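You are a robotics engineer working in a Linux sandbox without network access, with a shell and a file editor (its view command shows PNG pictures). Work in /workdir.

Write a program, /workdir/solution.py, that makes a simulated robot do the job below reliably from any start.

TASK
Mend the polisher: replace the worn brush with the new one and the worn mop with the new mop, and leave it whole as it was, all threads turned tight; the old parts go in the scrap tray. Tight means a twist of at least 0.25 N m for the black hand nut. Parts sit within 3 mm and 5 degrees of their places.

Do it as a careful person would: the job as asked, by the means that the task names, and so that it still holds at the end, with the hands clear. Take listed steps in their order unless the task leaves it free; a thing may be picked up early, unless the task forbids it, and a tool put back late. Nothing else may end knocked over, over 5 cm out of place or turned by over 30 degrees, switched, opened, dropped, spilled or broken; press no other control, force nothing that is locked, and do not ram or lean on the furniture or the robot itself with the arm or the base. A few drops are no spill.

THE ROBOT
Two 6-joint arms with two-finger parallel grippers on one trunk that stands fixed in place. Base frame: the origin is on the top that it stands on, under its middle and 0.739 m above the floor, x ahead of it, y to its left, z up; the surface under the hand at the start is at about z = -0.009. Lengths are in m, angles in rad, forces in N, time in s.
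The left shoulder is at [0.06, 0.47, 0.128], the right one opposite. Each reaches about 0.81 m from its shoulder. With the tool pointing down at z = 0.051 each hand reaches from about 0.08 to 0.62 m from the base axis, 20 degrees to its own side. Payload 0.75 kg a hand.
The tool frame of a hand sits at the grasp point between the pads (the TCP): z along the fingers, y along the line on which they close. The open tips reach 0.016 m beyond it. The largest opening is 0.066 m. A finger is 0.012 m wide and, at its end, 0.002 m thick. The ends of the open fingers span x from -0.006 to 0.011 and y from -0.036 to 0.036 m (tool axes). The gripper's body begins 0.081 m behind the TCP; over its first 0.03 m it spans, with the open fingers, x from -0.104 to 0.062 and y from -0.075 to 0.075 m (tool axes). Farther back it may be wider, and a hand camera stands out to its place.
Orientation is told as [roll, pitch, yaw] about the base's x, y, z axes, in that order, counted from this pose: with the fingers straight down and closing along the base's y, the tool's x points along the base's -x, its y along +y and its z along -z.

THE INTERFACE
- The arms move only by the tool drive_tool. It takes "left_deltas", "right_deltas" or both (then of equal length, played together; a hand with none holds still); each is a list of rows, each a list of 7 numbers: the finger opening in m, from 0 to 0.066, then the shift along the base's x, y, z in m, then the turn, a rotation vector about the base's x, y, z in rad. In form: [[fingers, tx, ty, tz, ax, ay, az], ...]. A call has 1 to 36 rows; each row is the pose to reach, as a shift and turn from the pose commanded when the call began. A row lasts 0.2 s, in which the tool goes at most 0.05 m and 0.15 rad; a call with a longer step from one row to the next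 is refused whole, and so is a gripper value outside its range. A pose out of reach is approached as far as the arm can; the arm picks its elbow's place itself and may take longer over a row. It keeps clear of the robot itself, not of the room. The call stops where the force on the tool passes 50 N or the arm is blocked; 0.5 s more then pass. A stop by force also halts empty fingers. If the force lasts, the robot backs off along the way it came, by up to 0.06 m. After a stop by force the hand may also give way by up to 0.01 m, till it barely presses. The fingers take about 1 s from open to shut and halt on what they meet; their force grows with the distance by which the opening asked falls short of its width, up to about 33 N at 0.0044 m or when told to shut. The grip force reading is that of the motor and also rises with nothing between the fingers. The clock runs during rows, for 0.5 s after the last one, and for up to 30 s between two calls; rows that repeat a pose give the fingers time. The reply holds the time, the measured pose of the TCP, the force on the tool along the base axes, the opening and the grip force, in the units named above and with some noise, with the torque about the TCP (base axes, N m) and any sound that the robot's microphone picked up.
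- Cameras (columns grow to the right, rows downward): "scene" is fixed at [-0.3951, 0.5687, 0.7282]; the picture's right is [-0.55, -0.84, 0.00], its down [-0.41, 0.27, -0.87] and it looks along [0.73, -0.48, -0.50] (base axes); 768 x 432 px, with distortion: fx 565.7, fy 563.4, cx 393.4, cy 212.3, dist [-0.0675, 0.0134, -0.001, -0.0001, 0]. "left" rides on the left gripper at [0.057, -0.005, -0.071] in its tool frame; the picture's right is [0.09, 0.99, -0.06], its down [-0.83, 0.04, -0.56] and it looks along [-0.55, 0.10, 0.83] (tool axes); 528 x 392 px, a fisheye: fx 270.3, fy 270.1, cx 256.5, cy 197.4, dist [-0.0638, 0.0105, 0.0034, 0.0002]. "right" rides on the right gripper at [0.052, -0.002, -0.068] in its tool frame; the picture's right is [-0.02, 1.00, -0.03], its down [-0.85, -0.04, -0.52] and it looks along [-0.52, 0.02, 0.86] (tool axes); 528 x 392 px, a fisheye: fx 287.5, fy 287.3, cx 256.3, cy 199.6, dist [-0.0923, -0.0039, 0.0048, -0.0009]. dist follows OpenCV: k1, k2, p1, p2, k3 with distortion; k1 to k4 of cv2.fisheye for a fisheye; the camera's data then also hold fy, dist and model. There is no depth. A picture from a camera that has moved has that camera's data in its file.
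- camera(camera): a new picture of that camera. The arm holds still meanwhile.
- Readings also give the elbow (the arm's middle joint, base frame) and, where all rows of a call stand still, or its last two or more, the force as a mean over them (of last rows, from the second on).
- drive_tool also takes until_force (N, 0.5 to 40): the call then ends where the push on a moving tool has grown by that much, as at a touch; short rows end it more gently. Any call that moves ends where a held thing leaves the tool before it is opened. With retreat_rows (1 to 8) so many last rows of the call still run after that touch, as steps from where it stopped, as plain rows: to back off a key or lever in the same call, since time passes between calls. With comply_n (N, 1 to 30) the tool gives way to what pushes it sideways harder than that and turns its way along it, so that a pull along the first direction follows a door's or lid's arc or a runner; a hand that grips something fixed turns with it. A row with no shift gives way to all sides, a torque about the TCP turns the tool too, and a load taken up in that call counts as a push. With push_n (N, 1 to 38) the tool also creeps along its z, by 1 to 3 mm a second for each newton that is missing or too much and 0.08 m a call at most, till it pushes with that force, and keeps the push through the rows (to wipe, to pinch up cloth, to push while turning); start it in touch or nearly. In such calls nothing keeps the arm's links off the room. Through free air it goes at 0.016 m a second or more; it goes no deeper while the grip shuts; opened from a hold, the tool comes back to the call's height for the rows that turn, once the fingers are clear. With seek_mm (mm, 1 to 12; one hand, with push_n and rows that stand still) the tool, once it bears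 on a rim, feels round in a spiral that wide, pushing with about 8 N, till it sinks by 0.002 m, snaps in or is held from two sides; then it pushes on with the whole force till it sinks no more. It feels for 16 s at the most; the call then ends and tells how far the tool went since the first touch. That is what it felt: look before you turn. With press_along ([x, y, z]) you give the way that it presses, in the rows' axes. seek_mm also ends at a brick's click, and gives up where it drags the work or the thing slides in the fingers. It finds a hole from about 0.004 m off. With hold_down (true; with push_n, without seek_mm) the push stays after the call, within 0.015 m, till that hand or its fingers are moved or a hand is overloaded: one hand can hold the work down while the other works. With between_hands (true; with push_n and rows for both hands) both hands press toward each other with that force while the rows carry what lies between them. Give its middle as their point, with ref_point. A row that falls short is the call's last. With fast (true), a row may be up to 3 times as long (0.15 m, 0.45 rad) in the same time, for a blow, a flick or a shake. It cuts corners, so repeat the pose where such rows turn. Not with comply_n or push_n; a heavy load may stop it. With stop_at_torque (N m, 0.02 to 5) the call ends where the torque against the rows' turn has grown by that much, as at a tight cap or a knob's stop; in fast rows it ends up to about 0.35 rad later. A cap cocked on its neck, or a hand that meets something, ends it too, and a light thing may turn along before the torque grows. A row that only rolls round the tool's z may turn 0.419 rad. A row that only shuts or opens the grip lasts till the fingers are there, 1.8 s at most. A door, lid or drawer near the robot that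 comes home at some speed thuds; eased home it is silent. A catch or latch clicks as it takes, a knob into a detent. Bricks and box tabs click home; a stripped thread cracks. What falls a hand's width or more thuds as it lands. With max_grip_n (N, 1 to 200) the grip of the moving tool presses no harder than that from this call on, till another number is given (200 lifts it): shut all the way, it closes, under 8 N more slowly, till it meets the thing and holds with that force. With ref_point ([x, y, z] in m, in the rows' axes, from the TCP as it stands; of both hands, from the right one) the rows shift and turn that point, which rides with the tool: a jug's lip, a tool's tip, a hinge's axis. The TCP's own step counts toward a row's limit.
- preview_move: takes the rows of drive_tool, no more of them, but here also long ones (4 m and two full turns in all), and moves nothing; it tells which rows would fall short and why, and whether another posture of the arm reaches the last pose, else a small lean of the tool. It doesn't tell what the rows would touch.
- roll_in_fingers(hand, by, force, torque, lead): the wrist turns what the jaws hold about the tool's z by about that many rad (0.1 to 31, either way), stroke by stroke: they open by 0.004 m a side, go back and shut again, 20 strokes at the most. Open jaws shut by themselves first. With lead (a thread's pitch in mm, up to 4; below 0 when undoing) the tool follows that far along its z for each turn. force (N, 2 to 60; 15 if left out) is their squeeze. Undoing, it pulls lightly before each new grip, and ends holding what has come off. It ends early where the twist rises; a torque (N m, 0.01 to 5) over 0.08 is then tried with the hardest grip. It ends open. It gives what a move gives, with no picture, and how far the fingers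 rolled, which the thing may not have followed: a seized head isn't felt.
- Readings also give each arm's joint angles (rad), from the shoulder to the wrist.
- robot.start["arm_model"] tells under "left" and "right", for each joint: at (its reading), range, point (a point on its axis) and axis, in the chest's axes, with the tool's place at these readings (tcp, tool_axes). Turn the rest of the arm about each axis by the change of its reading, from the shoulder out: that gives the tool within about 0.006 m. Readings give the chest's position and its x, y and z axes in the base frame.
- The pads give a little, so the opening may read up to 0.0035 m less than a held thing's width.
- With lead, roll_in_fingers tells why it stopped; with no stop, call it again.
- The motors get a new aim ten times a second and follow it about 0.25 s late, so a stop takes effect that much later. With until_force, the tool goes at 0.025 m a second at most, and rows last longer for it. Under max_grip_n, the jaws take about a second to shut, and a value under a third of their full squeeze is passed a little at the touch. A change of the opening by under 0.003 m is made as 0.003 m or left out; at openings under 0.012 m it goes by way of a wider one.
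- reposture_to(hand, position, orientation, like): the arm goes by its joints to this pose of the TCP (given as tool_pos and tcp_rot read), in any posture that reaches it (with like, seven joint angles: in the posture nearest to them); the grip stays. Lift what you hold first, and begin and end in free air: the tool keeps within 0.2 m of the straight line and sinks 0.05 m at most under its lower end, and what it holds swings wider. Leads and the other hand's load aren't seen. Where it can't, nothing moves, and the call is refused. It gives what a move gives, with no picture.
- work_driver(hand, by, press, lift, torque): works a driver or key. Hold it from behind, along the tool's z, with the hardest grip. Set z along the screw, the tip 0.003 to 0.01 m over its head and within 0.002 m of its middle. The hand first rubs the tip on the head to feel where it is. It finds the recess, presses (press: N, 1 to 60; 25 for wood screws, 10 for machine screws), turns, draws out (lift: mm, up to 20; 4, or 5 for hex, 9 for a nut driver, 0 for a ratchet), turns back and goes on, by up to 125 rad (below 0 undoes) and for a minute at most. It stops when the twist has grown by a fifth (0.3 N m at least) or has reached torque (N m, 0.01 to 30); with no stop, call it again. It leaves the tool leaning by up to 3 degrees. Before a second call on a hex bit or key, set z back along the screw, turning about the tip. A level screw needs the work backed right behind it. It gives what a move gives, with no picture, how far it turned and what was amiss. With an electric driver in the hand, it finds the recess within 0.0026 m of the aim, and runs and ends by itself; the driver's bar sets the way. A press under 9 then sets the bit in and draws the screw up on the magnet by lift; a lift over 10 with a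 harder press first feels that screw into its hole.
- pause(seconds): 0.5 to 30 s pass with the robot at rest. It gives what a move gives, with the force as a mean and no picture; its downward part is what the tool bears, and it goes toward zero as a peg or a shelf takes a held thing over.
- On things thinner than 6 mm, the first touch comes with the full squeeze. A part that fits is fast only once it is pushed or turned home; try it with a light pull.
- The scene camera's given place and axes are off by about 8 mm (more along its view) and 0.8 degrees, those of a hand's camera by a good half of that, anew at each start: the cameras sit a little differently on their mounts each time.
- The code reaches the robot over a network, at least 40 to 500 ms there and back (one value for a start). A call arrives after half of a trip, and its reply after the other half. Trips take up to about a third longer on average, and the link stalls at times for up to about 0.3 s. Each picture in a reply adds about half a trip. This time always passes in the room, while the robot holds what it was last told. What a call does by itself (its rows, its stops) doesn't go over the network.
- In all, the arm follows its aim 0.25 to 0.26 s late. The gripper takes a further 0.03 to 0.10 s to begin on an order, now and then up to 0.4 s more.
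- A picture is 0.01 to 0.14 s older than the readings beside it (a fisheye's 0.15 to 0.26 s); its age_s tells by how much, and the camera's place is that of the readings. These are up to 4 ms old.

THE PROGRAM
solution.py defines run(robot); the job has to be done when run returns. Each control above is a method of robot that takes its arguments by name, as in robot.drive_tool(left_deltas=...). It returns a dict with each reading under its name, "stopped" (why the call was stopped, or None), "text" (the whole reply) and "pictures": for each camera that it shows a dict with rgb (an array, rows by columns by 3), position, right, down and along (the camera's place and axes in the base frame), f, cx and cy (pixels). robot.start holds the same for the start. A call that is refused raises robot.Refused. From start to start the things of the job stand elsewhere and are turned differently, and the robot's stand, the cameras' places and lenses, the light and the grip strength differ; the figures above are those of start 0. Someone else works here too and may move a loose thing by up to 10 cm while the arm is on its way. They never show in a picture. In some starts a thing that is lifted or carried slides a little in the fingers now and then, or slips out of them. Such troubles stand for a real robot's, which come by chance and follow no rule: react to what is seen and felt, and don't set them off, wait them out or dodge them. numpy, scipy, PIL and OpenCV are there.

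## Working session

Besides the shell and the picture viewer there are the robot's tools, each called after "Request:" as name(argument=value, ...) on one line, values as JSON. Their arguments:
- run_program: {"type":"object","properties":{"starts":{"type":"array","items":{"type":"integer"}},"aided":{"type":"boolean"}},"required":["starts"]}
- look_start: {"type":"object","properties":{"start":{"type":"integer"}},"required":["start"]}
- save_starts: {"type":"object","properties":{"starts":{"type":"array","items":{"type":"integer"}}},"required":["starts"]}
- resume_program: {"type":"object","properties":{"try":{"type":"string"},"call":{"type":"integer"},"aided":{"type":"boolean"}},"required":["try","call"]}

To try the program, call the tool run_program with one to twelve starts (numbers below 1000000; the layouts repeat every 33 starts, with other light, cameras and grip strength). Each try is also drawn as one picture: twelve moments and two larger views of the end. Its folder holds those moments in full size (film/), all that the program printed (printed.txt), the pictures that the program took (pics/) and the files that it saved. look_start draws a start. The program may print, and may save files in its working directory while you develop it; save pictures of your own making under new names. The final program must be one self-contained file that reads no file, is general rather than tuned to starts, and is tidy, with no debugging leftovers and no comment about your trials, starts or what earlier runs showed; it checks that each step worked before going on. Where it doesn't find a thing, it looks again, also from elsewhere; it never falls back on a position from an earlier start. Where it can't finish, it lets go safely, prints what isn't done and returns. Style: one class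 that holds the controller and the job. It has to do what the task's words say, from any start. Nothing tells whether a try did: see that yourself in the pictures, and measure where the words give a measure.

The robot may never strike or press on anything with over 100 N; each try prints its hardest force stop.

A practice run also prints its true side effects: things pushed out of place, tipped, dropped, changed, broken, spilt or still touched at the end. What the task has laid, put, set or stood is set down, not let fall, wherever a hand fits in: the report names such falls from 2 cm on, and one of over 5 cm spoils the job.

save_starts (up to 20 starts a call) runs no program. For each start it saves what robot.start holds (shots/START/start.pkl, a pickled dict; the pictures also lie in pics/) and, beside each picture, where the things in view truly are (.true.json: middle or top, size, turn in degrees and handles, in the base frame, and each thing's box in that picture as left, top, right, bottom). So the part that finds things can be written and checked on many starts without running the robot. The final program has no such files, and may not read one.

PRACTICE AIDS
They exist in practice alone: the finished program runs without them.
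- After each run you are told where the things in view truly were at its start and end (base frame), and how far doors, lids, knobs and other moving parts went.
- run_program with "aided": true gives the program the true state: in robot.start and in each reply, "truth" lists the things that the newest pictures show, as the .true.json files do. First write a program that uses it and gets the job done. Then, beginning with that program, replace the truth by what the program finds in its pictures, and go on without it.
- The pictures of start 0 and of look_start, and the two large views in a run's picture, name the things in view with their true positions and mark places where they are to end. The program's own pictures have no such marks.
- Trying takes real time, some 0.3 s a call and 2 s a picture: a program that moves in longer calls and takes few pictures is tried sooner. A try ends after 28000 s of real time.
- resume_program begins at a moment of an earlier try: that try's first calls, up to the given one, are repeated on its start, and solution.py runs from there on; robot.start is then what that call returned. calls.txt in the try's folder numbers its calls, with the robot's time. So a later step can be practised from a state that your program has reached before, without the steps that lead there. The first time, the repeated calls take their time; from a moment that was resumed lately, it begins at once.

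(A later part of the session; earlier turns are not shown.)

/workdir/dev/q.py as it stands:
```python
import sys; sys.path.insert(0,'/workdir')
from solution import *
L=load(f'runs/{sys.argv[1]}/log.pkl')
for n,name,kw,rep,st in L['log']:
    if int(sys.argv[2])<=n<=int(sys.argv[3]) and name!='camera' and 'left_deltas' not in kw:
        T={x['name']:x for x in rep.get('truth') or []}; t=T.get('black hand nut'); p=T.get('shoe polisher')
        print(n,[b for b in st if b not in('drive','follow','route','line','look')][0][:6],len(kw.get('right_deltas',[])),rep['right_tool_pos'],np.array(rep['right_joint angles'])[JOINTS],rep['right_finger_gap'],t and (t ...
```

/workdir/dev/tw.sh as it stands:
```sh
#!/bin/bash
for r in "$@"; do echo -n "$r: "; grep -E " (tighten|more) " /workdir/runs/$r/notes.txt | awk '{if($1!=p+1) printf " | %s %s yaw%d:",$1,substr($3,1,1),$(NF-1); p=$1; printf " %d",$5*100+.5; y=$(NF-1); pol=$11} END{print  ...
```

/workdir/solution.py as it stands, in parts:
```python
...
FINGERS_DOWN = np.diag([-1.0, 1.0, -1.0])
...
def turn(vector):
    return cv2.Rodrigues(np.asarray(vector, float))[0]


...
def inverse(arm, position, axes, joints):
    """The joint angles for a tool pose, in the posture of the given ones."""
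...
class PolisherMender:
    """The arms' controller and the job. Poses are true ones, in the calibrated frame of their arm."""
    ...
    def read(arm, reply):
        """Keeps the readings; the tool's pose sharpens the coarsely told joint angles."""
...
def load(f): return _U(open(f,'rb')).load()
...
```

Request:
run_program(starts=[83,95,89,66,48,96,67,65], aided=true)

```text
start 83: the program ran to its end; ended at 1658 s after 1010 calls; force stops 0; side effects: none; picture: runs/032_start83/film.png
truly, at the start (base frame, m): black disc brush middle [0.339, 0.018, 0.107], turned -66.0 degrees; new brush middle [0.288, 0.148, 0.024], turned 78.0 degrees; new mop middle [0.201, 0.33, 0.022], turned -18.0 degrees; steel flange middle [0.339, 0.018, 0.196], turned -66.0 degrees; black hand nut middle [0.339, 0.018, 0.212], turned -66.0 degrees; worn brush middle [0.339, 0.018, 0.142], turned -66.0 degrees; worn mop middle [0.339, 0.018, 0.175], turned -66.0 degrees; scrap top [0.351, -0.31, 0.01], turned 95.0 degrees; scrap tray middle [0.351, -0.31, 0.02], turned 95.0 degrees; polisher leaflet middle [0.552, 0.314, 0.13], turned -85.0 degrees
truly, at the end (base frame, m): black disc brush middle [0.341, 0.02, 0.107], turned -67.0 degrees; new brush middle [0.341, 0.02, 0.142], turned -77.0 degrees; new mop middle [0.341, 0.02, 0.174], turned 172.0 degrees; steel flange middle [0.34, 0.02, 0.196], turned 57.0 degrees; black hand nut middle [0.34, 0.02, 0.212], turned -5.0 degrees; worn brush middle [0.303, -0.313, 0.028], turned -63.0 degrees; worn mop middle [0.408, -0.302, 0.026], turned -100.0 degrees; scrap top [0.352, -0.308, 0.01], turned 95.0 degrees; scrap tray middle [0.352, -0.308, 0.02], turned 95.0 degrees; polisher leaflet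 middle [0.552, 0.314, 0.13], turned -85.0 degrees; shoe polisher middle [0.34, 0.02, 0.112], turned -66.0 degrees
The polisher is mended.

start 95: the program ran to its end; ended at 879 s after 652 calls; force stops 0; side effects: none; picture: runs/032_start95/film.png
truly, at the start (base frame, m): black disc brush middle [0.348, 0.009, 0.092], turned -88.0 degrees; new brush middle [0.262, 0.152, 0.016], turned 143.0 degrees; new mop middle [0.235, 0.305, 0.014], turned 9.0 degrees; steel flange middle [0.348, 0.009, 0.173], turned -88.0 degrees; black hand nut middle [0.348, 0.009, 0.188], turned 3.0 degrees; worn brush middle [0.348, 0.009, 0.124], turned -88.0 degrees; worn mop middle [0.348, 0.009, 0.153], turned -88.0 degrees; scrap top [0.342, -0.273, 0.004], turned 95.0 degrees; shoe polisher middle [0.348, 0.009, 0.096], turned -88.0 degrees; polisher work board middle [0.338, 0.009, -0.004], turned -88.0 degrees; scrap tray middle [0.342, -0.273, 0.014], turned 95.0 degrees; polisher leaflet middle [0.582, 0.334, 0.124], turned -89.0 degrees
truly, at the end (base frame, m): black disc brush middle [0.348, 0.01, 0.092], turned -88.0 degrees; new brush middle [0.262, 0.153, 0.016], turned 143.0 degrees; new mop middle [0.235, 0.306, 0.014], turned 9.0 degrees; steel flange middle [0.348, 0.009, 0.173], turned -89.0 degrees; black hand nut middle [0.114, -0.187, 0.0], turned -21.0 degrees; worn brush middle [0.348, 0.01, 0.124], turned -87.0 degrees; worn mop middle [0.348, 0.01, 0.153], turned -87.0 degrees; scrap top [0.342, -0.273, 0.004], turned 95.0 degrees; scrap tray middle [0.342, -0.273, 0.014], turned 95.0 degrees; polisher leaflet middle [0.582, 0.334, 0.124], turned -89.0 degrees
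Trouble: the fingers don't get down round the flange.
Trouble: the fingers don't get down round the flange.
Trouble: the fingers don't get down round the flange.
Trouble: the fingers don't get down round the flange.
Trouble: the fingers don't get down round the flange.
Trouble: the fingers don't get down round the flange.
Trouble: the fingers don't get down round the flange.
Trouble: the fingers don't get down round the flange.
Not done: take the flange off; put the worn mop in the tray; put the worn brush in the tray; put the new brush on; put the new mop on; put the flange on; screw the hand nut on tight.

start 89: the program ran to its end; ended at 2100 s after 1493 calls; force stops 1, the hardest at 73 N; side effects: none; picture: runs/032_start89/film.png
truly, at the start (base frame, m): black disc brush middle [0.345, 0.011, 0.095], turned -94.0 degrees; new brush middle [0.251, 0.239, 0.016], turned -43.0 degrees; new mop middle [0.383, 0.46, 0.006], turned -118.0 degrees; steel flange middle [0.345, 0.011, 0.178], turned -94.0 degrees; black hand nut middle [0.345, 0.011, 0.193], turned -94.0 degrees; worn brush middle [0.345, 0.011, 0.127], turned -94.0 degrees; worn mop middle [0.345, 0.011, 0.158], turned -94.0 degrees; scrap top [0.376, -0.261, 0.004], turned 101.0 degrees; shoe polisher middle [0.345, 0.011, 0.099], turned -94.0 degrees; scrap tray middle [0.376, -0.261, 0.014], turned 101.0 degrees; polisher work board middle [0.35, 0.018, -0.005], turned -86.0 degrees; polisher leaflet middle [0.593, 0.355, 0.124], turned -88.0 degrees
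truly, at the end (base frame, m): black disc brush middle [0.345, 0.012, 0.095], turned -98.0 degrees; new brush middle [0.344, 0.011, 0.127], turned -115.0 degrees; new mop middle [0.344, 0.011, 0.158], turned 114.0 degrees; steel flange middle [0.345, 0.011, 0.178], turned -141.0 degrees; black hand nut middle [0.345, 0.011, 0.193], turned 117.0 degrees; worn brush middle [0.328, -0.266, 0.02], turned -121.0 degrees; worn mop middle [0.426, -0.248, 0.018], turned -121.0 degrees; scrap top [0.376, -0.26, 0.004], turned 101.0 degrees; scrap tray middle [0.376, -0.26, 0.014], turned 101.0 degrees; polisher leaflet middle [0.622, 0.352, 0.124], turned -86.0 degrees; shoe polisher middle [0.345, 0.011, 0.099], turned -94.0 degrees
Trouble: the hand nut isn't on the spindle.
Trouble: stopped in row 16 (left hand): the force on the tool passed its limit at 73 N (the readings are from after the stop); the commanded pose is now the measured one.
Trouble: the fingers don't get down round the hand nut.
Trouble: the hand nut doesn't sit right in the fingers.
The polisher is mended.

start 66: the program ran to its end; ended at 1376 s after 915 calls; force stops 0; side effects: none; picture: runs/032_start66/film.png
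truly, at the start (base frame, m): black disc brush middle [0.338, 0.01, 0.101], turned -84.0 degrees; new brush middle [0.255, 0.159, 0.018], turned 169.0 degrees; new mop middle [0.22, 0.411, 0.01], turned -98.0 degrees; steel flange middle [0.338, 0.01, 0.19], turned -84.0 degrees; black hand nut middle [0.338, 0.01, 0.206], turned 2.0 degrees; worn brush middle [0.338, 0.01, 0.136], turned -84.0 degrees; worn mop middle [0.338, 0.01, 0.169], turned -84.0 degrees; scrap top [0.364, -0.294, 0.004], turned 99.0 degrees; scrap tray middle [0.364, -0.294, 0.015], turned 99.0 degrees; shoe polisher middle [0.338, 0.01, 0.106], turned -84.0 degrees; polisher leaflet middle [0.559, 0.319, 0.124], turned -86.0 degrees; polisher work board middle [0.333, 0.002, -0.004], turned -84.0 degrees
truly, at the end (base frame, m): black disc brush middle [0.338, 0.011, 0.101], turned -85.0 degrees; new brush middle [0.338, 0.011, 0.136], turned 126.0 degrees; new mop middle [0.338, 0.011, 0.168], turned 179.0 degrees; steel flange middle [0.338, 0.011, 0.19], turned -128.0 degrees; black hand nut middle [0.338, 0.011, 0.206], turned -34.0 degrees; worn brush middle [0.323, -0.296, 0.022], turned -120.0 degrees; worn mop middle [0.422, -0.286, 0.02], turned -117.0 degrees; scrap top [0.365, -0.293, 0.004], turned 99.0 degrees; scrap tray middle [0.365, -0.293, 0.015], turned 99.0 degrees; polisher leaflet middle [0.559, 0.319, 0.124], turned -86.0 degrees; shoe polisher middle [0.338, 0.011, 0.106], turned -84.0 degrees
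Trouble: the fingers didn't get the new brush.
The polisher is mended.

start 48: the program ran to its end; ended at 1183 s after 889 calls; force stops 0; side effects: none; picture: runs/032_start48/film.png
truly, at the start (base frame, m): black disc brush middle [0.335, 0.007, 0.104], turned -97.0 degrees; new brush middle [0.196, 0.148, 0.025], turned -17.0 degrees; new mop middle [0.144, 0.274, 0.022], turned 86.0 degrees; steel flange middle [0.335, 0.007, 0.187], turned -97.0 degrees; black hand nut middle [0.335, 0.007, 0.203], turned 4.0 degrees; worn brush middle [0.335, 0.007, 0.136], turned -97.0 degrees; worn mop middle [0.335, 0.007, 0.167], turned -97.0 degrees; scrap top [0.353, -0.309, 0.012], turned 97.0 degrees; scrap tray middle [0.353, -0.309, 0.022], turned 97.0 degrees; polisher leaflet middle [0.545, 0.312, 0.133], turned -82.0 degrees
truly, at the end (base frame, m): black disc brush middle [0.333, 0.006, 0.104], turned -97.0 degrees; new brush middle [0.334, 0.006, 0.136], turned -33.0 degrees; new mop middle [0.334, 0.005, 0.167], turned 63.0 degrees; steel flange middle [0.334, 0.006, 0.187], turned -97.0 degrees; black hand nut middle [0.333, 0.006, 0.202], turned -62.0 degrees; worn brush middle [0.3, -0.318, 0.029], turned -110.0 degrees; worn mop middle [0.408, -0.315, 0.027], turned -132.0 degrees; scrap top [0.352, -0.31, 0.012], turned 97.0 degrees; scrap tray middle [0.352, -0.31, 0.022], turned 97.0 degrees; polisher leaflet middle [0.545, 0.312, 0.133], turned -82.0 degrees
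The polisher is mended.

start 96: the program ran to its end; ended at 2339 s after 1776 calls; force stops 0; side effects: none; picture: runs/032_start96/film.png
truly, at the start (base frame, m): black disc brush middle [0.332, -0.008, 0.094], turned -89.0 degrees; new brush middle [0.291, 0.187, 0.017], turned -123.0 degrees; new mop middle [0.242, 0.44, 0.007], turned 11.0 degrees; steel flange middle [0.332, -0.008, 0.176], turned -89.0 degrees; black hand nut middle [0.332, -0.008, 0.191], turned -80.0 degrees; worn brush middle [0.332, -0.008, 0.126], turned -89.0 degrees; worn mop middle [0.332, -0.008, 0.156], turned -89.0 degrees; scrap top [0.333, -0.302, 0.006], turned 97.0 degrees; scrap tray middle [0.333, -0.302, 0.017], turned 97.0 degrees; shoe polisher middle [0.332, -0.008, 0.098], turned -89.0 degrees; polisher leaflet middle [0.569, 0.299, 0.125], turned -89.0 degrees; polisher work board middle [0.322, -0.008, -0.003], turned -89.0 degrees
truly, at the end (base frame, m): black disc brush middle [0.33, -0.011, 0.094], turned -90.0 degrees; new brush middle [0.33, -0.011, 0.126], turned -178.0 degrees; new mop middle [0.33, -0.011, 0.155], turned -84.0 degrees; steel flange middle [0.33, -0.011, 0.175], turned -69.0 degrees; black hand nut middle [0.122, -0.082, 0.001], turned -172.0 degrees; worn brush middle [0.278, -0.323, 0.022], turned -89.0 degrees; worn mop middle [0.382, -0.324, 0.02], turned -125.0 degrees; scrap top [0.331, -0.329, 0.006], turned 93.0 degrees; scrap tray middle [0.331, -0.329, 0.017], turned 93.0 degrees; polisher leaflet middle [0.569, 0.299, 0.125], turned -89.0 degrees
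Trouble: the nut isn't on the spindle.
Trouble: the fingers don't get down round the hand nut.
Trouble: the hand nut doesn't go down the spindle.
Trouble: the hand nut doesn't go down the spindle.
Trouble: the hand nut doesn't go down the spindle.
Trouble: the hand nut doesn't go down the spindle.
Trouble: the hand nut doesn't go down the spindle.
Trouble: the hand nut doesn't go down the spindle.
Trouble: the hand nut doesn't go down the spindle.
Trouble: the hand nut doesn't go down the spindle.
Not done: screw the hand nut on tight.

start 67: the program ran to its end; ended at 1167 s after 812 calls; force stops 0; side effects: none; picture: runs/032_start67/film.png
truly, at the start (base frame, m): black disc brush middle [0.375, -0.036, 0.099], turned -91.0 degrees; new brush middle [0.292, 0.317, 0.022], turned 133.0 degrees; new mop middle [0.218, 0.175, 0.015], turned 38.0 degrees; steel flange middle [0.375, -0.036, 0.181], turned -91.0 degrees; black hand nut middle [0.375, -0.036, 0.196], turned -91.0 degrees; worn brush middle [0.375, -0.036, 0.131], turned -91.0 degrees; worn mop middle [0.375, -0.036, 0.161], turned -91.0 degrees; scrap top [0.338, -0.331, 0.01], turned 86.0 degrees; shoe polisher middle [0.375, -0.036, 0.103], turned -91.0 degrees; polisher work board middle [0.355, -0.017, 0.002], turned -94.0 degrees; scrap tray middle [0.338, -0.331, 0.021], turned 86.0 degrees
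truly, at the end (base frame, m): black disc brush middle [0.375, -0.037, 0.099], turned -92.0 degrees; new brush middle [0.375, -0.037, 0.131], turned 49.0 degrees; new mop middle [0.375, -0.037, 0.161], turned -6.0 degrees; steel flange middle [0.374, -0.037, 0.181], turned -93.0 degrees; black hand nut middle [0.374, -0.037, 0.196], turned 12.0 degrees; worn brush middle [0.284, -0.325, 0.026], turned -87.0 degrees; worn mop middle [0.389, -0.336, 0.025], turned -124.0 degrees; scrap top [0.338, -0.331, 0.01], turned 86.0 degrees; scrap tray middle [0.338, -0.331, 0.021], turned 86.0 degrees; polisher leaflet middle [0.637, 0.282, 0.13], turned -96.0 degrees; shoe polisher middle [0.374, -0.037, 0.103], turned -91.0 degrees
Trouble: the new brush slipped out of the fingers.
The polisher is mended.

start 65: the program ran to its end; ended at 1346 s after 945 calls; force stops 0; side effects: none; picture: runs/032_start65/film.png
truly, at the start (base frame, m): black disc brush middle [0.344, -0.013, 0.108], turned -91.0 degrees; new brush middle [0.363, 0.13, 0.026], turned 62.0 degrees; new mop middle [0.435, 0.402, 0.015], turned 133.0 degrees; steel flange middle [0.344, -0.013, 0.196], turned -91.0 degrees; black hand nut middle [0.344, -0.013, 0.214], turned -70.0 degrees; worn brush middle [0.344, -0.013, 0.142], turned -91.0 degrees; worn mop middle [0.344, -0.013, 0.175], turned -91.0 degrees; scrap top [0.293, -0.322, 0.013], turned 85.0 degrees; scrap tray middle [0.293, -0.322, 0.022], turned 85.0 degrees; polisher leaflet middle [0.607, 0.272, 0.133], turned -98.0 degrees
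truly, at the end (base frame, m): black disc brush middle [0.344, -0.012, 0.108], turned -92.0 degrees; new brush middle [0.344, -0.012, 0.142], turned 4.0 degrees; new mop middle [0.344, -0.012, 0.174], turned 34.0 degrees; steel flange middle [0.345, -0.012, 0.196], turned -101.0 degrees; black hand nut middle [0.345, -0.012, 0.211], turned -35.0 degrees; worn brush middle [0.242, -0.315, 0.03], turned -46.0 degrees; worn mop middle [0.345, -0.326, 0.028], turned -128.0 degrees; scrap top [0.293, -0.322, 0.013], turned 85.0 degrees; scrap tray middle [0.293, -0.322, 0.022], turned 85.0 degrees; polisher leaflet middle [0.607, 0.272, 0.133], turned -98.0 degrees; shoe polisher middle [0.345, -0.012, 0.113], turned -91.0 degrees
The polisher is mended.
```

```bash
cd /workdir; python3 dev/zj.py 032; sh dev/tw.sh 032_start{83,89,66,48,67,65} 2>/dev/null; grep -E "grasp|TROUBLE|stack" runs/032_start95/notes.txt | tail -32 | head -14 | sed -E 's/ +/ /g' | cut -c1-220; grep TROUBLE runs/032_start{89,96}/notes.txt | cut -c1-120
```

```text
0.05 032_start96 elbow 0.43 0.58 jit nan height err [[-5, -1, 158], [0, 0, 0]] moved 4
0.06 032_start67 elbow 0.44 0.60 jit nan height err [[-4, 0, 5], [-4, -1, 3]] moved 1
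0.14 032_start89 elbow 0.41 0.51 jit nan height err [[-4, 1, 8], [-13, -6, 4]] moved 1
0.14 032_start65 elbow 0.45 0.59 jit nan height err [[-6, -2, 2], [-8, -2, 3]] moved 1
0.15 032_start95 elbow 0.44 0.53 jit nan height err [[-4, 2, 7], [0, 0, 0]] moved 1
0.16 032_start48 elbow 0.45 0.62 jit nan height err [[-10, -3, 8], [-5, -2, 3]] moved 2
0.16 032_start66 elbow 0.44 0.52 jit nan height err [[-5, -1, 2], [-15, -9, 7]] moved 1
0.20 032_start83 elbow 0.44 0.51 jit nan height err [[-6, -2, 3], [-15, -8, -3]] moved 3
032_start83:  | 921 t yaw103: 1 4 9 3 5 10 10 7 9 10 5 8 4 10 | 962 t yaw8: 22 25 28 33 30 34 39 38 42 40 45 50 51 58 | 985 t yaw-4: 22 40 51 54 -> yaw -5.0 pol -66.0
032_start89:  | 1363 t yaw159: 2 0 5 6 12 7 5 5 5 6 6 9 12 13 | 1407 t yaw-166: 7 9 7 5 9 7 4 12 9 7 7 9 9 5 | 1442 t yaw129: 27 30 34 34 36 40 41 46 47 50 54 | 1466 t yaw119: 26 39 48 48 53 51 -> yaw 117.0 pol -94.0
032_start66:  | 834 t yaw-20: 20 23 23 25 31 31 29 33 38 38 37 41 39 48 | 856 t yaw-31: 17 33 27 31 27 33 27 25 25 24 26 15 16 12 | 880 t yaw-31: -1 -3 2 -8 -4 -5 8 10 25 39 49 48 47 56 -> yaw -33.0 pol -84.0
032_start48:  | 842 t yaw-48: 17 26 28 28 33 33 34 39 38 44 45 45 46 52 | 863 t yaw-60: 18 33 40 50 54 -> yaw -62.0 pol -97.0
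032_start67:  | 761 t yaw27: 20 30 33 28 31 27 35 34 40 37 41 37 43 40 | 782 t yaw17: 14 32 35 44 42 47 49 53 55 -> yaw 12.0 pol -91.0
032_start65:  | 892 t yaw-24: 19 27 29 33 33 36 37 42 48 53 52 | 910 t yaw-33: 16 33 45 48 51 46 46 46 45 39 37 35 37 29 -> yaw -35.0 pol -91.0
 self.grasp(arm, part, self.seat(part), self.spindle_lean(part))
 File "solution.py", line 968, in grasp
493 661.9 stack [0.349 0.0125 0.1917 0.9573] [(3, 0.31, 0.0), (4, 0.46, 0.0)] rise nan
505 678.0 stack [0.349 0.0122 0.1916 0.9573] [(3, 0.34, 0.0), (4, 0.47, 0.0)] rise nan
512 686.4 grasp p [0.3487 0.012 0.1874] e [-0.2 -0.1 4.4] [ 1.4 -0.7 -0.1] F [ 8.1 15.5 10.9] T [-0.29 0.11 0.02] gap 0.0341 [0.349, 0.009, 0.173] [0.168, 0.179] -89.0 0
512 686.4 TROUBLE the fingers don't get down round the flange
 self.grasp(arm, part, self.seat(part), self.spindle_lean(part))
 File "solution.py", line 968, in grasp
526 706.8 stack [0.3491 0.0128 0.1914 0.9573] [(3, 0.31, 0.0), (4, 0.47, 0.0)] rise nan
538 722.8 stack [0.3489 0.0127 0.1917 0.9573] [(3, 0.34, 0.0), (4, 0.49, 0.0)] rise nan
545 731.5 grasp p [0.3484 0.013 0.1873] e [-0.4 0.4 4.4] [ 1.4 -1. 0.1] F [ 6.8 12.3 10.6] T [-0.29 0.13 -0.03] gap 0.0341 [0.349, 0.009, 0.173] [0.167, 0.179] -89.0 0
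545 731.5 TROUBLE the fingers don't get down round the flange
 self.grasp(arm, part, self.seat(part), self.spindle_lean(part))
 File "solution.py", line 968, in grasp
runs/032_start89/notes.txt:948 1249.7 TROUBLE the hand nut isn't on the spindle
runs/032_start89/notes.txt:1006 1346.8 TROUBLE stopped in row 16 (left hand): the force on the tool passed its limit at 
runs/032_start89/notes.txt:1079 1458.8 TROUBLE the fingers don't get down round the hand nut
runs/032_start89/notes.txt:1122 1519.4 TROUBLE the hand nut doesn't sit right in the fingers
runs/032_start96/notes.txt:201 270.1 TROUBLE the nut isn't on the spindle
runs/032_start96/notes.txt:261 349.4 TROUBLE the fingers don't get down round the hand nut
runs/032_start96/notes.txt:772 1011.3 TROUBLE the hand nut doesn't go down the spindle
runs/032_start96/notes.txt:915 1210.4 TROUBLE the hand nut doesn't go down the spindle
runs/032_start96/notes.txt:1063 1405.4 TROUBLE the hand nut doesn't go down the spindle
runs/032_start96/notes.txt:1208 1591.8 TROUBLE the hand nut doesn't go down the spindle
runs/032_start96/notes.txt:1357 1783.0 TROUBLE the hand nut doesn't go down the spindle
runs/032_start96/notes.txt:1489 1958.8 TROUBLE the hand nut doesn't go down the spindle
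runs/032_start96/notes.txt:1622 2136.9 TROUBLE the hand nut doesn't go down the spindle
runs/032_start96/notes.txt:1759 2315.4 TROUBLE the hand nut doesn't go down the spindle
numpy/_core/_methods.py:222: RuntimeWarning: Degrees of freedom <= 0 for slice
  ret = _var(a, axis=axis, dtype=dtype, out=out, ddof=ddof,
numpy/_core/_methods.py:180: RuntimeWarning: invalid value encountered in divide
  arrmean = um.true_divide(arrmean, div, out=arrmean,
numpy/_core/_methods.py:214: RuntimeWarning: invalid value encountered in scalar divide
  ret = ret.dtype.type(ret / rcount)
```

```bash
cd /workdir && python3 dev/q.py 032_start66 62 135 | cut -c1-110
```

```text
62 centre 2 [0.3397, 0.0053, 0.2105] [ 1.047  0.621  0.714 -0.024  1.621  0.005] 0.056 ([0.338, 0.01, 0.206], 
63 roll 2 [0.3395, 0.0051, 0.2105] [ 1.047  0.621  0.714 -0.024  1.623 -0.002] 0.056 ([0.338, 0.01, 0.206], 0)
65 roll 2 [0.3394, 0.0046, 0.2112] [ 1.047  0.621  0.71  -0.024  1.628  0.227] 0.056 ([0.338, 0.01, 0.206], 0)
66 shift 2 [0.3399, 0.0047, 0.2167] [ 1.047  0.634  0.674 -0.026  1.655  0.229] 0.056 ([0.338, 0.01, 0.206], 0
67 set_fi 1 [0.34, 0.0045, 0.2167] [ 1.047  0.634  0.672 -0.024  1.656  0.229] 0.0354 ([0.338, 0.01, 0.206], 0
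68 bear 1 [0.34, 0.0046, 0.2167] [ 1.047  0.635  0.668 -0.026  1.658  0.229] 0.0354 ([0.338, 0.01, 0.206], 0) 
69 roll 6 [0.3399, 0.0056, 0.2143] [ 1.047  0.635  0.677 -0.023  1.649 -0.218] 0.0345 ([0.338, 0.01, 0.206], 0
70 bear 1 [0.3399, 0.0056, 0.2143] [ 1.047  0.639  0.672 -0.023  1.653 -0.218] 0.0345 ([0.338, 0.01, 0.206], 0
71 set_fi 1 [0.34, 0.0058, 0.2142] [ 1.047  0.639  0.672 -0.023  1.653 -0.218] 0.0564 ([0.338, 0.01, 0.206], 0
72 roll 9 [0.3403, 0.0064, 0.2139] [ 1.047  0.639  0.672 -0.023  1.648  2.897] 0.0564 ([0.338, 0.01, 0.206], 0
73 centre 2 [0.3396, 0.0045, 0.2086] [ 1.045  0.637  0.691 -0.023  1.648  2.902] 0.0564 ([0.338, 0.01, 0.206],
74 centre 2 [0.3392, 0.0024, 0.2097] [ 1.045  0.639  0.686 -0.021  1.66   2.901] 0.0564 ([0.338, 0.01, 0.206],
75 shift 2 [0.3394, 0.0023, 0.2169] [ 1.045  0.654  0.632 -0.023  1.7    2.901] 0.0564 ([0.338, 0.01, 0.206], 
76 set_fi 1 [0.3393, 0.0031, 0.2142] [ 1.045  0.653  0.644 -0.023  1.689  2.901] 0.035 ([0.338, 0.01, 0.206], 
77 roll 16 [0.3396, 0.0043, 0.2135] [ 1.045  0.658  0.637 -0.021  1.688 -2.897] 0.0345 ([0.338, 0.01, 0.208], 
78 set_fi 1 [0.3395, 0.0043, 0.2135] [ 1.045  0.658  0.637 -0.021  1.688 -2.899] 0.0555 ([0.338, 0.01, 0.208],
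79 roll 9 [0.3393, 0.0034, 0.21] [ 1.045  0.658  0.649 -0.023  1.686 -0.002] 0.0555 ([0.338, 0.01, 0.208], 0) 
81 roll 9 [0.34, 0.0028, 0.2119] [ 1.045  0.658  0.641 -0.024  1.693  2.902] 0.0555 ([0.338, 0.01, 0.208], 0) 
82 shift 2 [0.3391, 0.0023, 0.2181] [ 1.045  0.665  0.607 -0.023  1.717  2.902] 0.0555 ([0.338, 0.01, 0.208], 
83 set_fi 1 [0.3388, 0.0024, 0.2181] [ 1.045  0.663  0.609 -0.023  1.717  2.902] 0.0357 ([0.338, 0.01, 0.208],
84 roll 16 [0.3392, 0.0037, 0.2148] [ 1.045  0.677  0.597 -0.021  1.723 -2.897] 0.0345 ([0.338, 0.01, 0.209], 
85 set_fi 1 [0.3396, 0.0035, 0.2148] [ 1.047  0.677  0.597 -0.024  1.723 -2.897] 0.0555 ([0.338, 0.01, 0.209],
86 roll 9 [0.3398, 0.0038, 0.2182] [ 1.045  0.681  0.576 -0.024  1.737 -0.005] 0.0555 ([0.338, 0.01, 0.209], 0
88 roll 9 [0.3401, 0.0042, 0.2118] [ 1.045  0.681  0.6   -0.024  1.719  2.902] 0.0555 ([0.338, 0.01, 0.209], 0
89 shift 2 [0.3391, 0.0037, 0.22] [ 1.045  0.696  0.543 -0.023  1.761  2.904] 0.0555 ([0.338, 0.01, 0.209], 0)
90 set_fi 1 [0.3393, 0.0046, 0.22] [ 1.045  0.705  0.527 -0.021  1.77   2.901] 0.0356 ([0.338, 0.01, 0.209], 0
91 roll 16 [0.3397, 0.005, 0.2149] [ 1.045  0.707  0.541 -0.021  1.761 -2.901] 0.0345 ([0.338, 0.01, 0.21], 0)
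92 set_fi 1 [0.3396, 0.005, 0.2149] [ 1.047  0.707  0.541 -0.023  1.761 -2.899] 0.0555 ([0.338, 0.01, 0.21], 0
93 roll 9 [0.3405, 0.0049, 0.216] [ 1.045  0.707  0.536 -0.024  1.763  0.   ] 0.0555 ([0.338, 0.01, 0.21], 0) 
95 roll 6 [0.3401, 0.0048, 0.2179] [ 1.045  0.707  0.531 -0.021  1.766  1.595] 0.0555 ([0.338, 0.01, 0.21], 0)
96 centre 2 [0.341, 0.0042, 0.218] [ 1.044  0.707  0.529 -0.021  1.766  1.595] 0.0555 ([0.338, 0.01, 0.21], 0)
97 set_fi 1 [0.3412, 0.0036, 0.216] [ 1.042  0.707  0.536 -0.021  1.765  1.6  ] 0.0359 ([0.338, 0.01, 0.21], 0
98 roll 10 [0.3388, 0.005, 0.216] [ 1.047  0.707  0.536 -0.021  1.765 -1.592] 0.0348 ([0.338, 0.01, 0.211], 0)
99 set_fi 1 [0.3388, 0.005, 0.2159] [ 1.047  0.707  0.538 -0.021  1.765 -1.592] 0.0559 ([0.338, 0.01, 0.211], 
100 roll 6 [0.3415, 0.0039, 0.2176] [ 1.044  0.707  0.529 -0.023  1.766 -0.003] 0.0559 ([0.338, 0.01, 0.211], 
102 roll 3 [0.3425, 0.0043, 0.2178] [ 1.042  0.707  0.531 -0.024  1.761  0.501] 0.0559 ([0.338, 0.01, 0.211], 
103 shift 2 [0.3425, 0.0048, 0.2216] [ 1.042  0.717  0.501 -0.024  1.778  0.501] 0.0559 ([0.338, 0.01, 0.211],
104 centre 2 [0.3414, 0.005, 0.2218] [ 1.045  0.716  0.499 -0.026  1.78   0.504] 0.0559 ([0.338, 0.01, 0.211],
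105 set_fi 1 [0.3415, 0.0051, 0.2221] [ 1.045  0.731  0.468 -0.024  1.801  0.503] 0.0364 ([0.338, 0.01, 0.211]
106 roll 4 [0.3394, 0.0062, 0.2204] [ 1.047  0.726  0.485 -0.021  1.792 -0.494] 0.0359 ([0.338, 0.01, 0.211], 
107 set_fi 1 [0.3393, 0.0063, 0.2203] [ 1.047  0.723  0.49  -0.019  1.789 -0.499] 0.0558 ([0.338, 0.01, 0.211]
108 roll 3 [0.3396, 0.0049, 0.2217] [ 1.047  0.724  0.485 -0.023  1.796  0.002] 0.0558 ([0.338, 0.01, 0.211], 
110 roll 3 [0.3396, 0.0054, 0.2225] [ 1.047  0.728  0.476 -0.023  1.799  0.497] 0.0558 ([0.338, 0.01, 0.211], 
111 set_fi 1 [0.3407, 0.0049, 0.2223] [ 1.045  0.726  0.478 -0.023  1.799  0.504] 0.0359 ([0.338, 0.01, 0.211]
112 roll 4 [0.3392, 0.0063, 0.2214] [ 1.049  0.728  0.48  -0.023  1.796 -0.492] 0.0348 ([0.338, 0.01, 0.212], 
113 set_fi 1 [0.3392, 0.0063, 0.2213] [ 1.047  0.726  0.485 -0.023  1.792 -0.494] 0.0559 ([0.338, 0.01, 0.212]
114 roll 3 [0.3396, 0.006, 0.2173] [ 1.047  0.724  0.499 -0.023  1.785  0.007] 0.0559 ([0.338, 0.01, 0.212], 0
116 roll 3 [0.3398, 0.0058, 0.2174] [ 1.047  0.724  0.497 -0.024  1.785  0.501] 0.0559 ([0.338, 0.01, 0.212], 
117 shift 2 [0.3396, 0.0055, 0.2205] [ 1.047  0.726  0.485 -0.024  1.794  0.501] 0.0559 ([0.338, 0.01, 0.212],
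118 centre 2 [0.3409, 0.0043, 0.2236] [ 1.045  0.737  0.454 -0.023  1.815  0.504] 0.0559 ([0.338, 0.01, 0.212]
119 set_fi 1 [0.3405, 0.0045, 0.2237] [ 1.045  0.737  0.456 -0.023  1.813  0.504] 0.0367 ([0.338, 0.01, 0.212]
120 roll 4 [0.3393, 0.0054, 0.2235] [ 1.047  0.742  0.447 -0.021  1.82  -0.489] 0.0367 ([0.338, 0.01, 0.212], 
121 set_fi 1 [0.3393, 0.0054, 0.2234] [ 1.045  0.738  0.45  -0.019  1.819 -0.489] 0.0556 ([0.338, 0.01, 0.212]
122 roll 3 [0.3416, 0.0056, 0.2227] [ 1.045  0.754  0.424 -0.023  1.831  0.002] 0.0556 ([0.338, 0.01, 0.212], 
124 roll 3 [0.3416, 0.0058, 0.2223] [ 1.045  0.759  0.417 -0.023  1.834  0.497] 0.0556 ([0.338, 0.01, 0.212], 
125 centre 2 [0.3413, 0.0056, 0.2188] [ 1.045  0.756  0.433 -0.023  1.827  0.499] 0.0556 ([0.338, 0.01, 0.212]
126 set_fi 1 [0.3413, 0.0056, 0.2191] [ 1.045  0.754  0.436 -0.023  1.826  0.499] 0.0348 ([0.338, 0.01, 0.212]
127 roll 4 [0.3395, 0.0063, 0.219] [ 1.047  0.75   0.445 -0.019  1.82  -0.494] 0.0346 ([0.338, 0.01, 0.212], 0
128 set_fi 1 [0.3395, 0.0063, 0.2159] [ 1.047  0.745  0.466 -0.019  1.808 -0.494] 0.0556 ([0.338, 0.01, 0.212]
129 roll 3 [0.3402, 0.0054, 0.2165] [ 1.047  0.745  0.463 -0.024  1.812  0.002] 0.0556 ([0.338, 0.01, 0.212], 
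131 roll 3 [0.3401, 0.0054, 0.2165] [ 1.047  0.745  0.461 -0.024  1.813  0.497] 0.0556 ([0.338, 0.01, 0.212], 
132 shift 2 [0.3398, 0.005, 0.2209] [ 1.047  0.747  0.445 -0.024  1.826  0.504] 0.0556 ([0.338, 0.01, 0.212], 
133 set_fi 1 [0.34, 0.0048, 0.2209] [ 1.047  0.745  0.447 -0.024  1.824  0.504] 0.0363 ([0.338, 0.01, 0.212], 
134 roll 4 [0.3394, 0.0048, 0.2231] [ 1.047  0.747  0.436 -0.021  1.831 -0.496] 0.0365 ([0.338, 0.01, 0.212], 
135 set_fi 1 [0.3392, 0.005, 0.2196] [ 1.045  0.742  0.457 -0.021  1.817 -0.496] 0.0555 ([0.338, 0.01, 0.212],
```

```bash
cd /workdir && cat > dev/ik.py <<'E'
import sys; sys.path.insert(0,'/workdir')
from solution import *
def track(run):
    L=load(f'runs/{run}/log.pkl'); a=L['state']['right']; P=None; a.limits=a.limits+[-1,1]
    for n,name,kw,rep,st in L['log']:
        if name=='reposture_to' and kw['hand']=='right': P=np.array(kw['position']); R=Rotation.from_euler('xyz',kw['orientation']).as_matrix()@FINGERS_DOWN; rows=np.zeros((1,7))
        elif 'right_deltas' in kw and P is not None: rows=np.array(kw['right_deltas']); P=P+rows[-1,1:4]; R=turn(rows[-1,4:])@R
        else:
            if rep.get('stopped'): P=None
            continue
        if rep.get('stopped'): P=None; continue
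        PolisherMender.read(a,rep)
        try: c=inverse(a,P,R,a.joints)
        except RuntimeError: continue
        yield n,[b for b in st if b not in('drive','follow','route','line','look')][0][:6],rows,c,a.joints.copy(),rep,a
if __name__=='__main__':
    for n,nm,rows,c,q,rep,a in track(sys.argv[1]):
        if int(sys.argv[2])<=n<=int(sys.argv[3]): print(n,'%-6s %2d'%(nm,len(rows)),'cmd',(c[[1,2,4]]*1e3).round().astype(int),'dev',((q-c)*1e3).round().astype(int),'z',rep['right_tool_pos'][2],'%.1f'%q[5])
E
python3 dev/ik.py 032_start66 58 135
```

```text
58 roll    3 cmd [ 558  662 1600] dev [-1 20  5  2  2  0] z 0.2519 -0.0
59 travel  4 cmd [ 646  499 1758] dev [-1 11 16  0 -4  2] z 0.2507 0.0
60 reach_  5 cmd [ 606  628 1674] dev [ 0 27 19  0 -7  0] z 0.2247 0.0
61 shift   3 cmd [ 591  701 1620] dev [ 0 35  6  0  2  1] z 0.2105 0.0
62 centre  2 cmd [ 591  701 1629] dev [ 0 31 14  0 -8  2] z 0.2105 0.0
63 roll    2 cmd [ 591  701 1629] dev [ 0 31 14  1 -6  0] z 0.2105 -0.0
65 roll    2 cmd [ 591  701 1629] dev [ 0 31 10 -1 -1 -1] z 0.2112 0.2
66 shift   2 cmd [ 622  666 1653] dev [ 0 11  7 -3  2  0] z 0.2167 0.2
67 set_fi  1 cmd [ 622  666 1653] dev [-1 12  6 -1  4  1] z 0.2167 0.2
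68 bear    1 cmd [ 650  679 1656] dev [  1 -14 -11  -2   2   0] z 0.2167 0.2
69 roll    6 cmd [ 650  679 1656] dev [  0 -15  -2   2  -7   9] z 0.2143 -0.2
70 bear    1 cmd [ 620  663 1649] dev [ 0 19  9  0  4  0] z 0.2143 -0.2
71 set_fi  1 cmd [ 620  663 1649] dev [ 0 19  9  1  3 -1] z 0.2142 -0.2
72 roll    9 cmd [ 620  663 1649] dev [ 0 19 10  0 -1 -6] z 0.2139 2.9
73 centre  2 cmd [ 620  663 1665] dev [  2  18  28   0 -17  -1] z 0.2086 2.9
74 centre  2 cmd [ 620  663 1670] dev [ 0 18 23  2 -9 -3] z 0.2097 2.9
75 shift   2 cmd [ 642  627 1695] dev [ 0 12  5  0  6 -2] z 0.2169 2.9
76 set_fi  1 cmd [ 642  627 1695] dev [ 1 11 17  0 -5 -2] z 0.2142 2.9
77 roll   16 cmd [ 642  627 1695] dev [ 1 16 10  1 -6  5] z 0.2135 -2.9
78 set_fi  1 cmd [ 642  627 1695] dev [ 1 16 10  1 -6  3] z 0.2135 -2.9
79 roll    9 cmd [ 642  627 1695] dev [ 1 15 22  0 -8 -4] z 0.21 -0.0
81 roll    9 cmd [ 642  627 1695] dev [ 0 16 14 -2 -2 -1] z 0.2119 2.9
82 shift   2 cmd [ 662  585 1725] dev [ 1  2 23  0 -7 -1] z 0.2181 2.9
83 set_fi  1 cmd [ 662  585 1725] dev [ 1  1 25  0 -8  0] z 0.2181 2.9
84 roll   16 cmd [ 662  585 1725] dev [ 1 14 12  2 -2  5] z 0.2148 -2.9
85 set_fi  1 cmd [ 662  585 1725] dev [ 2 14 12 -1 -2  5] z 0.2148 -2.9
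86 roll    9 cmd [ 662  585 1725] dev [ 1 19 -9 -1 11 -8] z 0.2182 -0.0
88 roll    9 cmd [ 662  585 1725] dev [ 1 18 15 -1 -5 -1] z 0.2118 2.9
89 shift   2 cmd [ 692  525 1764] dev [ 2  4 19  0 -2  1] z 0.22 2.9
90 set_fi  1 cmd [ 692  525 1764] dev [ 1 13  2  2  6 -1] z 0.22 2.9
91 roll   16 cmd [ 692  525 1764] dev [ 1 15 16  2 -3  1] z 0.2149 -2.9
92 set_fi  1 cmd [ 692  525 1764] dev [ 3 15 16 -1 -2  3] z 0.2149 -2.9
93 roll    9 cmd [ 692  525 1764] dev [ 1 16 11 -1 -1 -3] z 0.216 -0.0
95 roll    6 cmd [ 692  525 1764] dev [ 1 15  6  2  2 -4] z 0.2179 1.6
96 centre  2 cmd [ 692  525 1764] dev [ 2 15  5  1  3 -4] z 0.218 1.6
97 set_fi  1 cmd [ 692  525 1764] dev [ 1 15 12  1  1  1] z 0.216 1.6
98 roll   10 cmd [ 692  525 1764] dev [ 5 15 12  3  1  6] z 0.216 -1.6
99 set_fi  1 cmd [ 692  525 1764] dev [ 5 15 13  3  1  6] z 0.2159 -1.6
100 roll    6 cmd [ 692  525 1764] dev [ 2 16  5 -1  2 -5] z 0.2176 -0.0
102 roll    3 cmd [ 692  525 1764] dev [ 1 15  7 -2 -2 -2] z 0.2178 0.5
103 shift   2 cmd [ 710  483 1786] dev [ 1  6 18 -2 -7 -2] z 0.2216 0.5
104 centre  2 cmd [ 710  483 1790] dev [ -1   6  17  -3 -10   0] z 0.2218 0.5
105 set_fi  1 cmd [ 710  483 1790] dev [ -1  22 -14  -2  11   0] z 0.2221 0.5
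106 roll    4 cmd [ 710  483 1790] dev [ 1 16  2  3  2  8] z 0.2204 -0.5
107 set_fi  1 cmd [ 710  483 1790] dev [ 1 13  7  3 -1  3] z 0.2203 -0.5
108 roll    3 cmd [ 710  483 1790] dev [ 1 14  2  0  6 -1] z 0.2217 0.0
110 roll    3 cmd [ 710  483 1790] dev [ 1 17 -7 -1  9 -5] z 0.2225 0.5
111 set_fi  1 cmd [ 710  483 1790] dev [-1 16 -5  0  8  1] z 0.2223 0.5
112 roll    4 cmd [ 710  483 1790] dev [ 3 17 -3  0  6 10] z 0.2214 -0.5
113 set_fi  1 cmd [ 710  483 1790] dev [ 2 15  2  1  2  8] z 0.2213 -0.5
114 roll    3 cmd [ 710  483 1790] dev [ 2 14 16  0 -5  4] z 0.2173 0.0
116 roll    3 cmd [ 710  483 1790] dev [ 2 15 15 -1 -4 -2] z 0.2174 0.5
117 shift   2 cmd [ 733  437 1818] dev [  2  -7  48  -2 -23  -2] z 0.2205 0.5
118 centre  2 cmd [ 733  437 1818] dev [ 1  4 17  0 -2  1] z 0.2236 0.5
119 set_fi  1 cmd [ 733  437 1818] dev [ 2  3 18 -1 -4  1] z 0.2237 0.5
120 roll    4 cmd [ 733  437 1818] dev [ 4  8  9  2  2 13] z 0.2235 -0.5
121 set_fi  1 cmd [ 733  437 1818] dev [ 3  6 13  4  1 13] z 0.2234 -0.5
122 roll    3 cmd [ 733  437 1818] dev [  1  21 -14   0  13  -2] z 0.2227 0.0
124 roll    3 cmd [ 733  437 1818] dev [  1  26 -21   0  16  -6] z 0.2223 0.5
125 centre  2 cmd [ 733  437 1823] dev [-1 23 -4  0  4 -4] z 0.2188 0.5
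126 set_fi  1 cmd [ 733  437 1823] dev [-1 21 -2  0  2 -4] z 0.2191 0.5
127 roll    4 cmd [ 733  437 1823] dev [ 2 17  8  3 -3  8] z 0.219 -0.5
128 set_fi  1 cmd [ 733  437 1823] dev [  1  11  28   4 -15   8] z 0.2159 -0.5
129 roll    3 cmd [ 733  437 1823] dev [  1  12  26  -1 -11  -1] z 0.2165 0.0
131 roll    3 cmd [ 733  437 1823] dev [  1  12  24  -1 -10  -6] z 0.2165 0.5
132 shift   2 cmd [ 717  431 1822] dev [ 2 30 13 -1  3  1] z 0.2209 0.5
133 set_fi  1 cmd [ 717  431 1822] dev [ 1 28 16 -2  1  2] z 0.2209 0.5
134 roll    4 cmd [ 717  431 1822] dev [ 1 30  5  2  8  6] z 0.2231 -0.5
135 set_fi  1 cmd [ 717  431 1822] dev [ 1 25 26  2 -5  6] z 0.2196 -0.5
```

```bash
cd /workdir && grep -E " (stack|lying|lower|grasp|inhand) " runs/032_start95/notes.txt | sed -E 's/ +/ /g' | cut -c1-200 | awk 'NR<=4 || (NR>=16 && NR<=36)'; echo; grep -E " (stack|lying|lower|grasp) " runs/031_start62/notes.txt | sed -E 's/ +/ /g' | cut -c1-200 | awk 'NR<=3'; grep -E " (lying|lower|grasp) " runs/031_start62/notes.txt | sed -E 's/ +/ /g' | cut -c1-200 | head -7; cat dev/ov.py
```

```text
24 30.5 stack [0.3508 0.0145 0.1887 0.9573] [(5, 0.47, 0.53)] rise -18.094976706892908
58 82.9 stack [0.3488 0.0128 0.1919 0.9573] [(4, 0.38, 0.0), (5, 0.64, 0.64)] rise 2.405405408379055
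66 91.5 stack [0.3493 0.0147 0.1887 0.9573] [(5, 0.57, 0.57)] rise 0.5658133565895591
83 118.0 stack [0.349 0.0145 0.1887 0.9573] [(5, 0.62, 0.62)] rise 2.234196639753554
226 316.5 stack [0.3492 0.0141 0.1887 0.9573] [(5, 0.68, 0.7)] rise 7.878733263563404
249 343.7 stack [0.3492 0.0139 0.1887 0.9573] [(5, 0.7, 0.7)] rise 7.673343428602822
269 368.6 stack [0.3492 0.0138 0.1887 0.9573] [(5, 0.68, 0.68)] rise 8.31524524101398
289 393.7 stack [0.3493 0.0136 0.1887 0.9573] [(5, 0.68, 0.68)] rise 9.32155768082678
303 411.8 stack [0.3494 0.0135 0.1887 0.9573] [(5, 0.72, 0.72)] rise 8.481758973528526
325 438.9 stack [0.3495 0.0135 0.1887 0.9573] [(5, 0.71, 0.71)] rise 8.967140162306007
352 471.7 stack [0.3493 0.0136 0.1887 0.9573] [(5, 0.67, 0.72)] rise 9.130676043260443
367 491.4 stack [0.3494 0.0137 0.1887 0.9573] [(5, 0.69, 0.75)] rise 9.10783215133855
382 512.8 lower 3.6 [-235.8 -201. ] p [ 0.114 -0.1876 0.0145] F [1.7 2.6 4.7] T [-0.27 0.11 0.08] gap 0.0322 [0.113, -0.191, 0.001] [-0.008, 0.01] -21.0 0
383 513.9 lower 2.8 [-235.4 -199.4] p [ 0.1144 -0.1862 0.0137] F [ 0.3 -1.9 17.3] T [-0.52 0.08 0.11] gap 0.0322 [0.113, -0.189, 0.0] [-0.009, 0.009] -21.0 0
384 514.9 lower 2.5 [-235.3 -196.3] p [ 0.1144 -0.1835 0.0135] F [ 0.4 -3.7 25.1] T [-0.55 0.12 0.12] gap 0.0322 [0.114, -0.186, 0.0] [-0.009, 0.009] -21.0 0
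395 527.8 lying hand nut [ 0.1152 -0.1842 0.0089 0. -0. ] 0.73 [0.0583] ([0.114, -0.187, 0.0], [-0.009, 0.009], -21.0, 0)
407 542.5 stack [0.3491 0.0129 0.1907 0.9573] [(3, 0.3, 0.0), (4, 0.46, 0.0)] rise nan
415 552.0 grasp p [0.3489 0.0138 0.1873] e [-0.2 1. 4.3] [ 0.8 -0.6 0.1] F [ 7.1 12.7 11. ] T [-0.39 0.12 -0.03] gap 0.0341 [0.348, 0.009, 0.173] [0.168, 0.179] -88.0 0
429 573.2 stack [0.3489 0.0128 0.1917 0.9573] [(3, 0.3, 0.0), (4, 0.45, 0.0)] rise nan
441 589.1 stack [0.3488 0.0127 0.1921 0.9573] [(3, 0.3, 0.0), (4, 0.45, 0.0)] rise nan
447 596.5 grasp p [0.3492 0.0132 0.1871] e [0.5 0.8 4.2] [ 1. -0.6 0.1] F [ 7.8 14.1 10.9] T [-0.25 0.19 0.02] gap 0.0341 [0.348, 0.01, 0.173] [0.168, 0.179] -87.0 0
461 617.7 stack [0.349 0.0128 0.1917 0.9573] [(3, 0.34, 0.0), (4, 0.47, 0.0)] rise nan
473 633.6 stack [0.3488 0.013 0.1917 0.9573] [(3, 0.32, 0.0), (4, 0.46, 0.0)] rise nan
479 641.0 grasp p [0.3491 0.0128 0.1873] e [ 0.3 -0. 4.4] [ 1.1 -0.7 -0. ] F [ 7.7 13.4 10.1] T [-0.28 0.18 0.01] gap 0.0341 [0.348, 0.01, 0.173] [0.168, 0.179] -87.0 0
493 661.9 stack [0.349 0.0125 0.1917 0.9573] [(3, 0.31, 0.0), (4, 0.46, 0.0)] rise nan

24 28.5 stack [0.349 0.0115 0.1914 0.9408] [(5, 0.56, 0.63)] rise -16.110370836650866
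58 77.6 stack [0.3489 0.0113 0.1923 0.9408] [(4, 0.41, 0.0), (5, 0.58, 0.68)] rise 0.5602689844020157
64 84.1 stack [0.3489 0.0118 0.1914 0.9408] [(5, 0.6, 0.63)] rise -0.3399932876249352
248 341.1 lower 2.0 [-234.4 -199. ] p [ 0.1145 -0.1861 0.0086] F [ 0.7 -3.3 14.6] T [-0.25 0.2 0.01] gap 0.0316 [0.113, -0.187, 0.001] [-0.008, 0.009] -17.0 0
249 342.1 lower 2.0 [-234.3 -198.8] p [ 0.1146 -0.1859 0.0086] F [ 0.6 -5. 34.2] T [-0.98 0.38 0.18] gap 0.0316 [0.113, -0.187, 0.0] [-0.008, 0.009] -17.0 0
260 354.4 lying hand nut [ 0.1163 -0.1833 0.009 0. -0. ] 0.74 [-0.0329] ([0.114, -0.184, 0.0], [-0.009, 0.009], -17.0, 0)
279 376.0 grasp p [0.349 0.0122 0.1875] e [ 0.2 -0.2 1.6] [ 0.3 -0.3 -0.1] F [10.5 17.2 10.1] T [-0.28 0.28 -0.01] gap 0.0335 [0.348, 0.01, 0.173] [0.167, 0.179] -88.0 0
286 386.6 lower 2.9 [-234.6 -127.5] p [ 0.114 -0.1152 0.0124] F [0.7 2.6 4.7] T [-0.26 0.1 -0.07] gap 0.0243 [0.113, -0.116, -0.002] [-0.008, 0.003] -68.0 0
287 387.5 lower 2.0 [-234.2 -125.4] p [ 0.1144 -0.1133 0.0114] F [ 0.5 1.5 10.8] T [-0.34 0.07 -0.03] gap 0.0243 [0.113, -0.114, -0.003] [-0.009, 0.003] -68.0 0
298 399.1 lying flange [ 0.1148 -0.1131 0.0033 0. -0. ] 0.64 [-0.0405] ([0.113, -0.114, -0.003], [-0.009, 0.003], -68.0, 0)
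# overlay: ov.py RUN n1 n2 ... [crop]
import sys; sys.path.insert(0,'/workdir')
from solution import *
def views_of(run):
    L=load(f'/workdir/runs/{run}/log.pkl'); out={}
    for v in L['views']:
        v=SimpleNamespace(**v); v.tone=tone(v.rgb); out[v.n]=PolisherMender.place_view(L['state'][v.side],v)
    return L,out
def draw(v,items,z=2,half=None):
    im=cv2.resize((255*(v.rgb[...,::-1]/255.)**.7).astype(np.uint8),None,fx=z,fy=z,interpolation=cv2.INTER_CUBIC); c=None
    for sh,st in items:
        P=(project(v,on_part(st,outline(sh,st,v)[0]))+.5)*z-.5; c=P.mean(0) if c is None else c
        for p in P: cv2.circle(im,tuple(p.round().astype(int)),1,(0,255,0),-1)
    if half: im=cv2.getRectSubPix(im,(2*half,2*half),tuple(map(float,c)))
    return im
def sheet(ims,cols):
    ims=ims+[ims[0]*0]*(-len(ims)%cols); cv2.imwrite('/workdir/m1.png',np.vstack([np.hstack(ims[i:i+cols]) for i in range(0,len(ims),cols)]))
if __name__=='__main__':
    L,V=views_of(sys.argv[1]); ims=[]
    if len(sys.argv)==2: print([(n,v.by[-2][:9],len(v.mounted)) for n,v in V.items()]); sys.exit()
    for n in map(int,sys.argv[2:]):
        v=V[n]; ims.append(draw(v,[(stack_of([p for p in v.mounted if p is not NUT]),v.spindle)],3,300))
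    sheet(ims,2)
```

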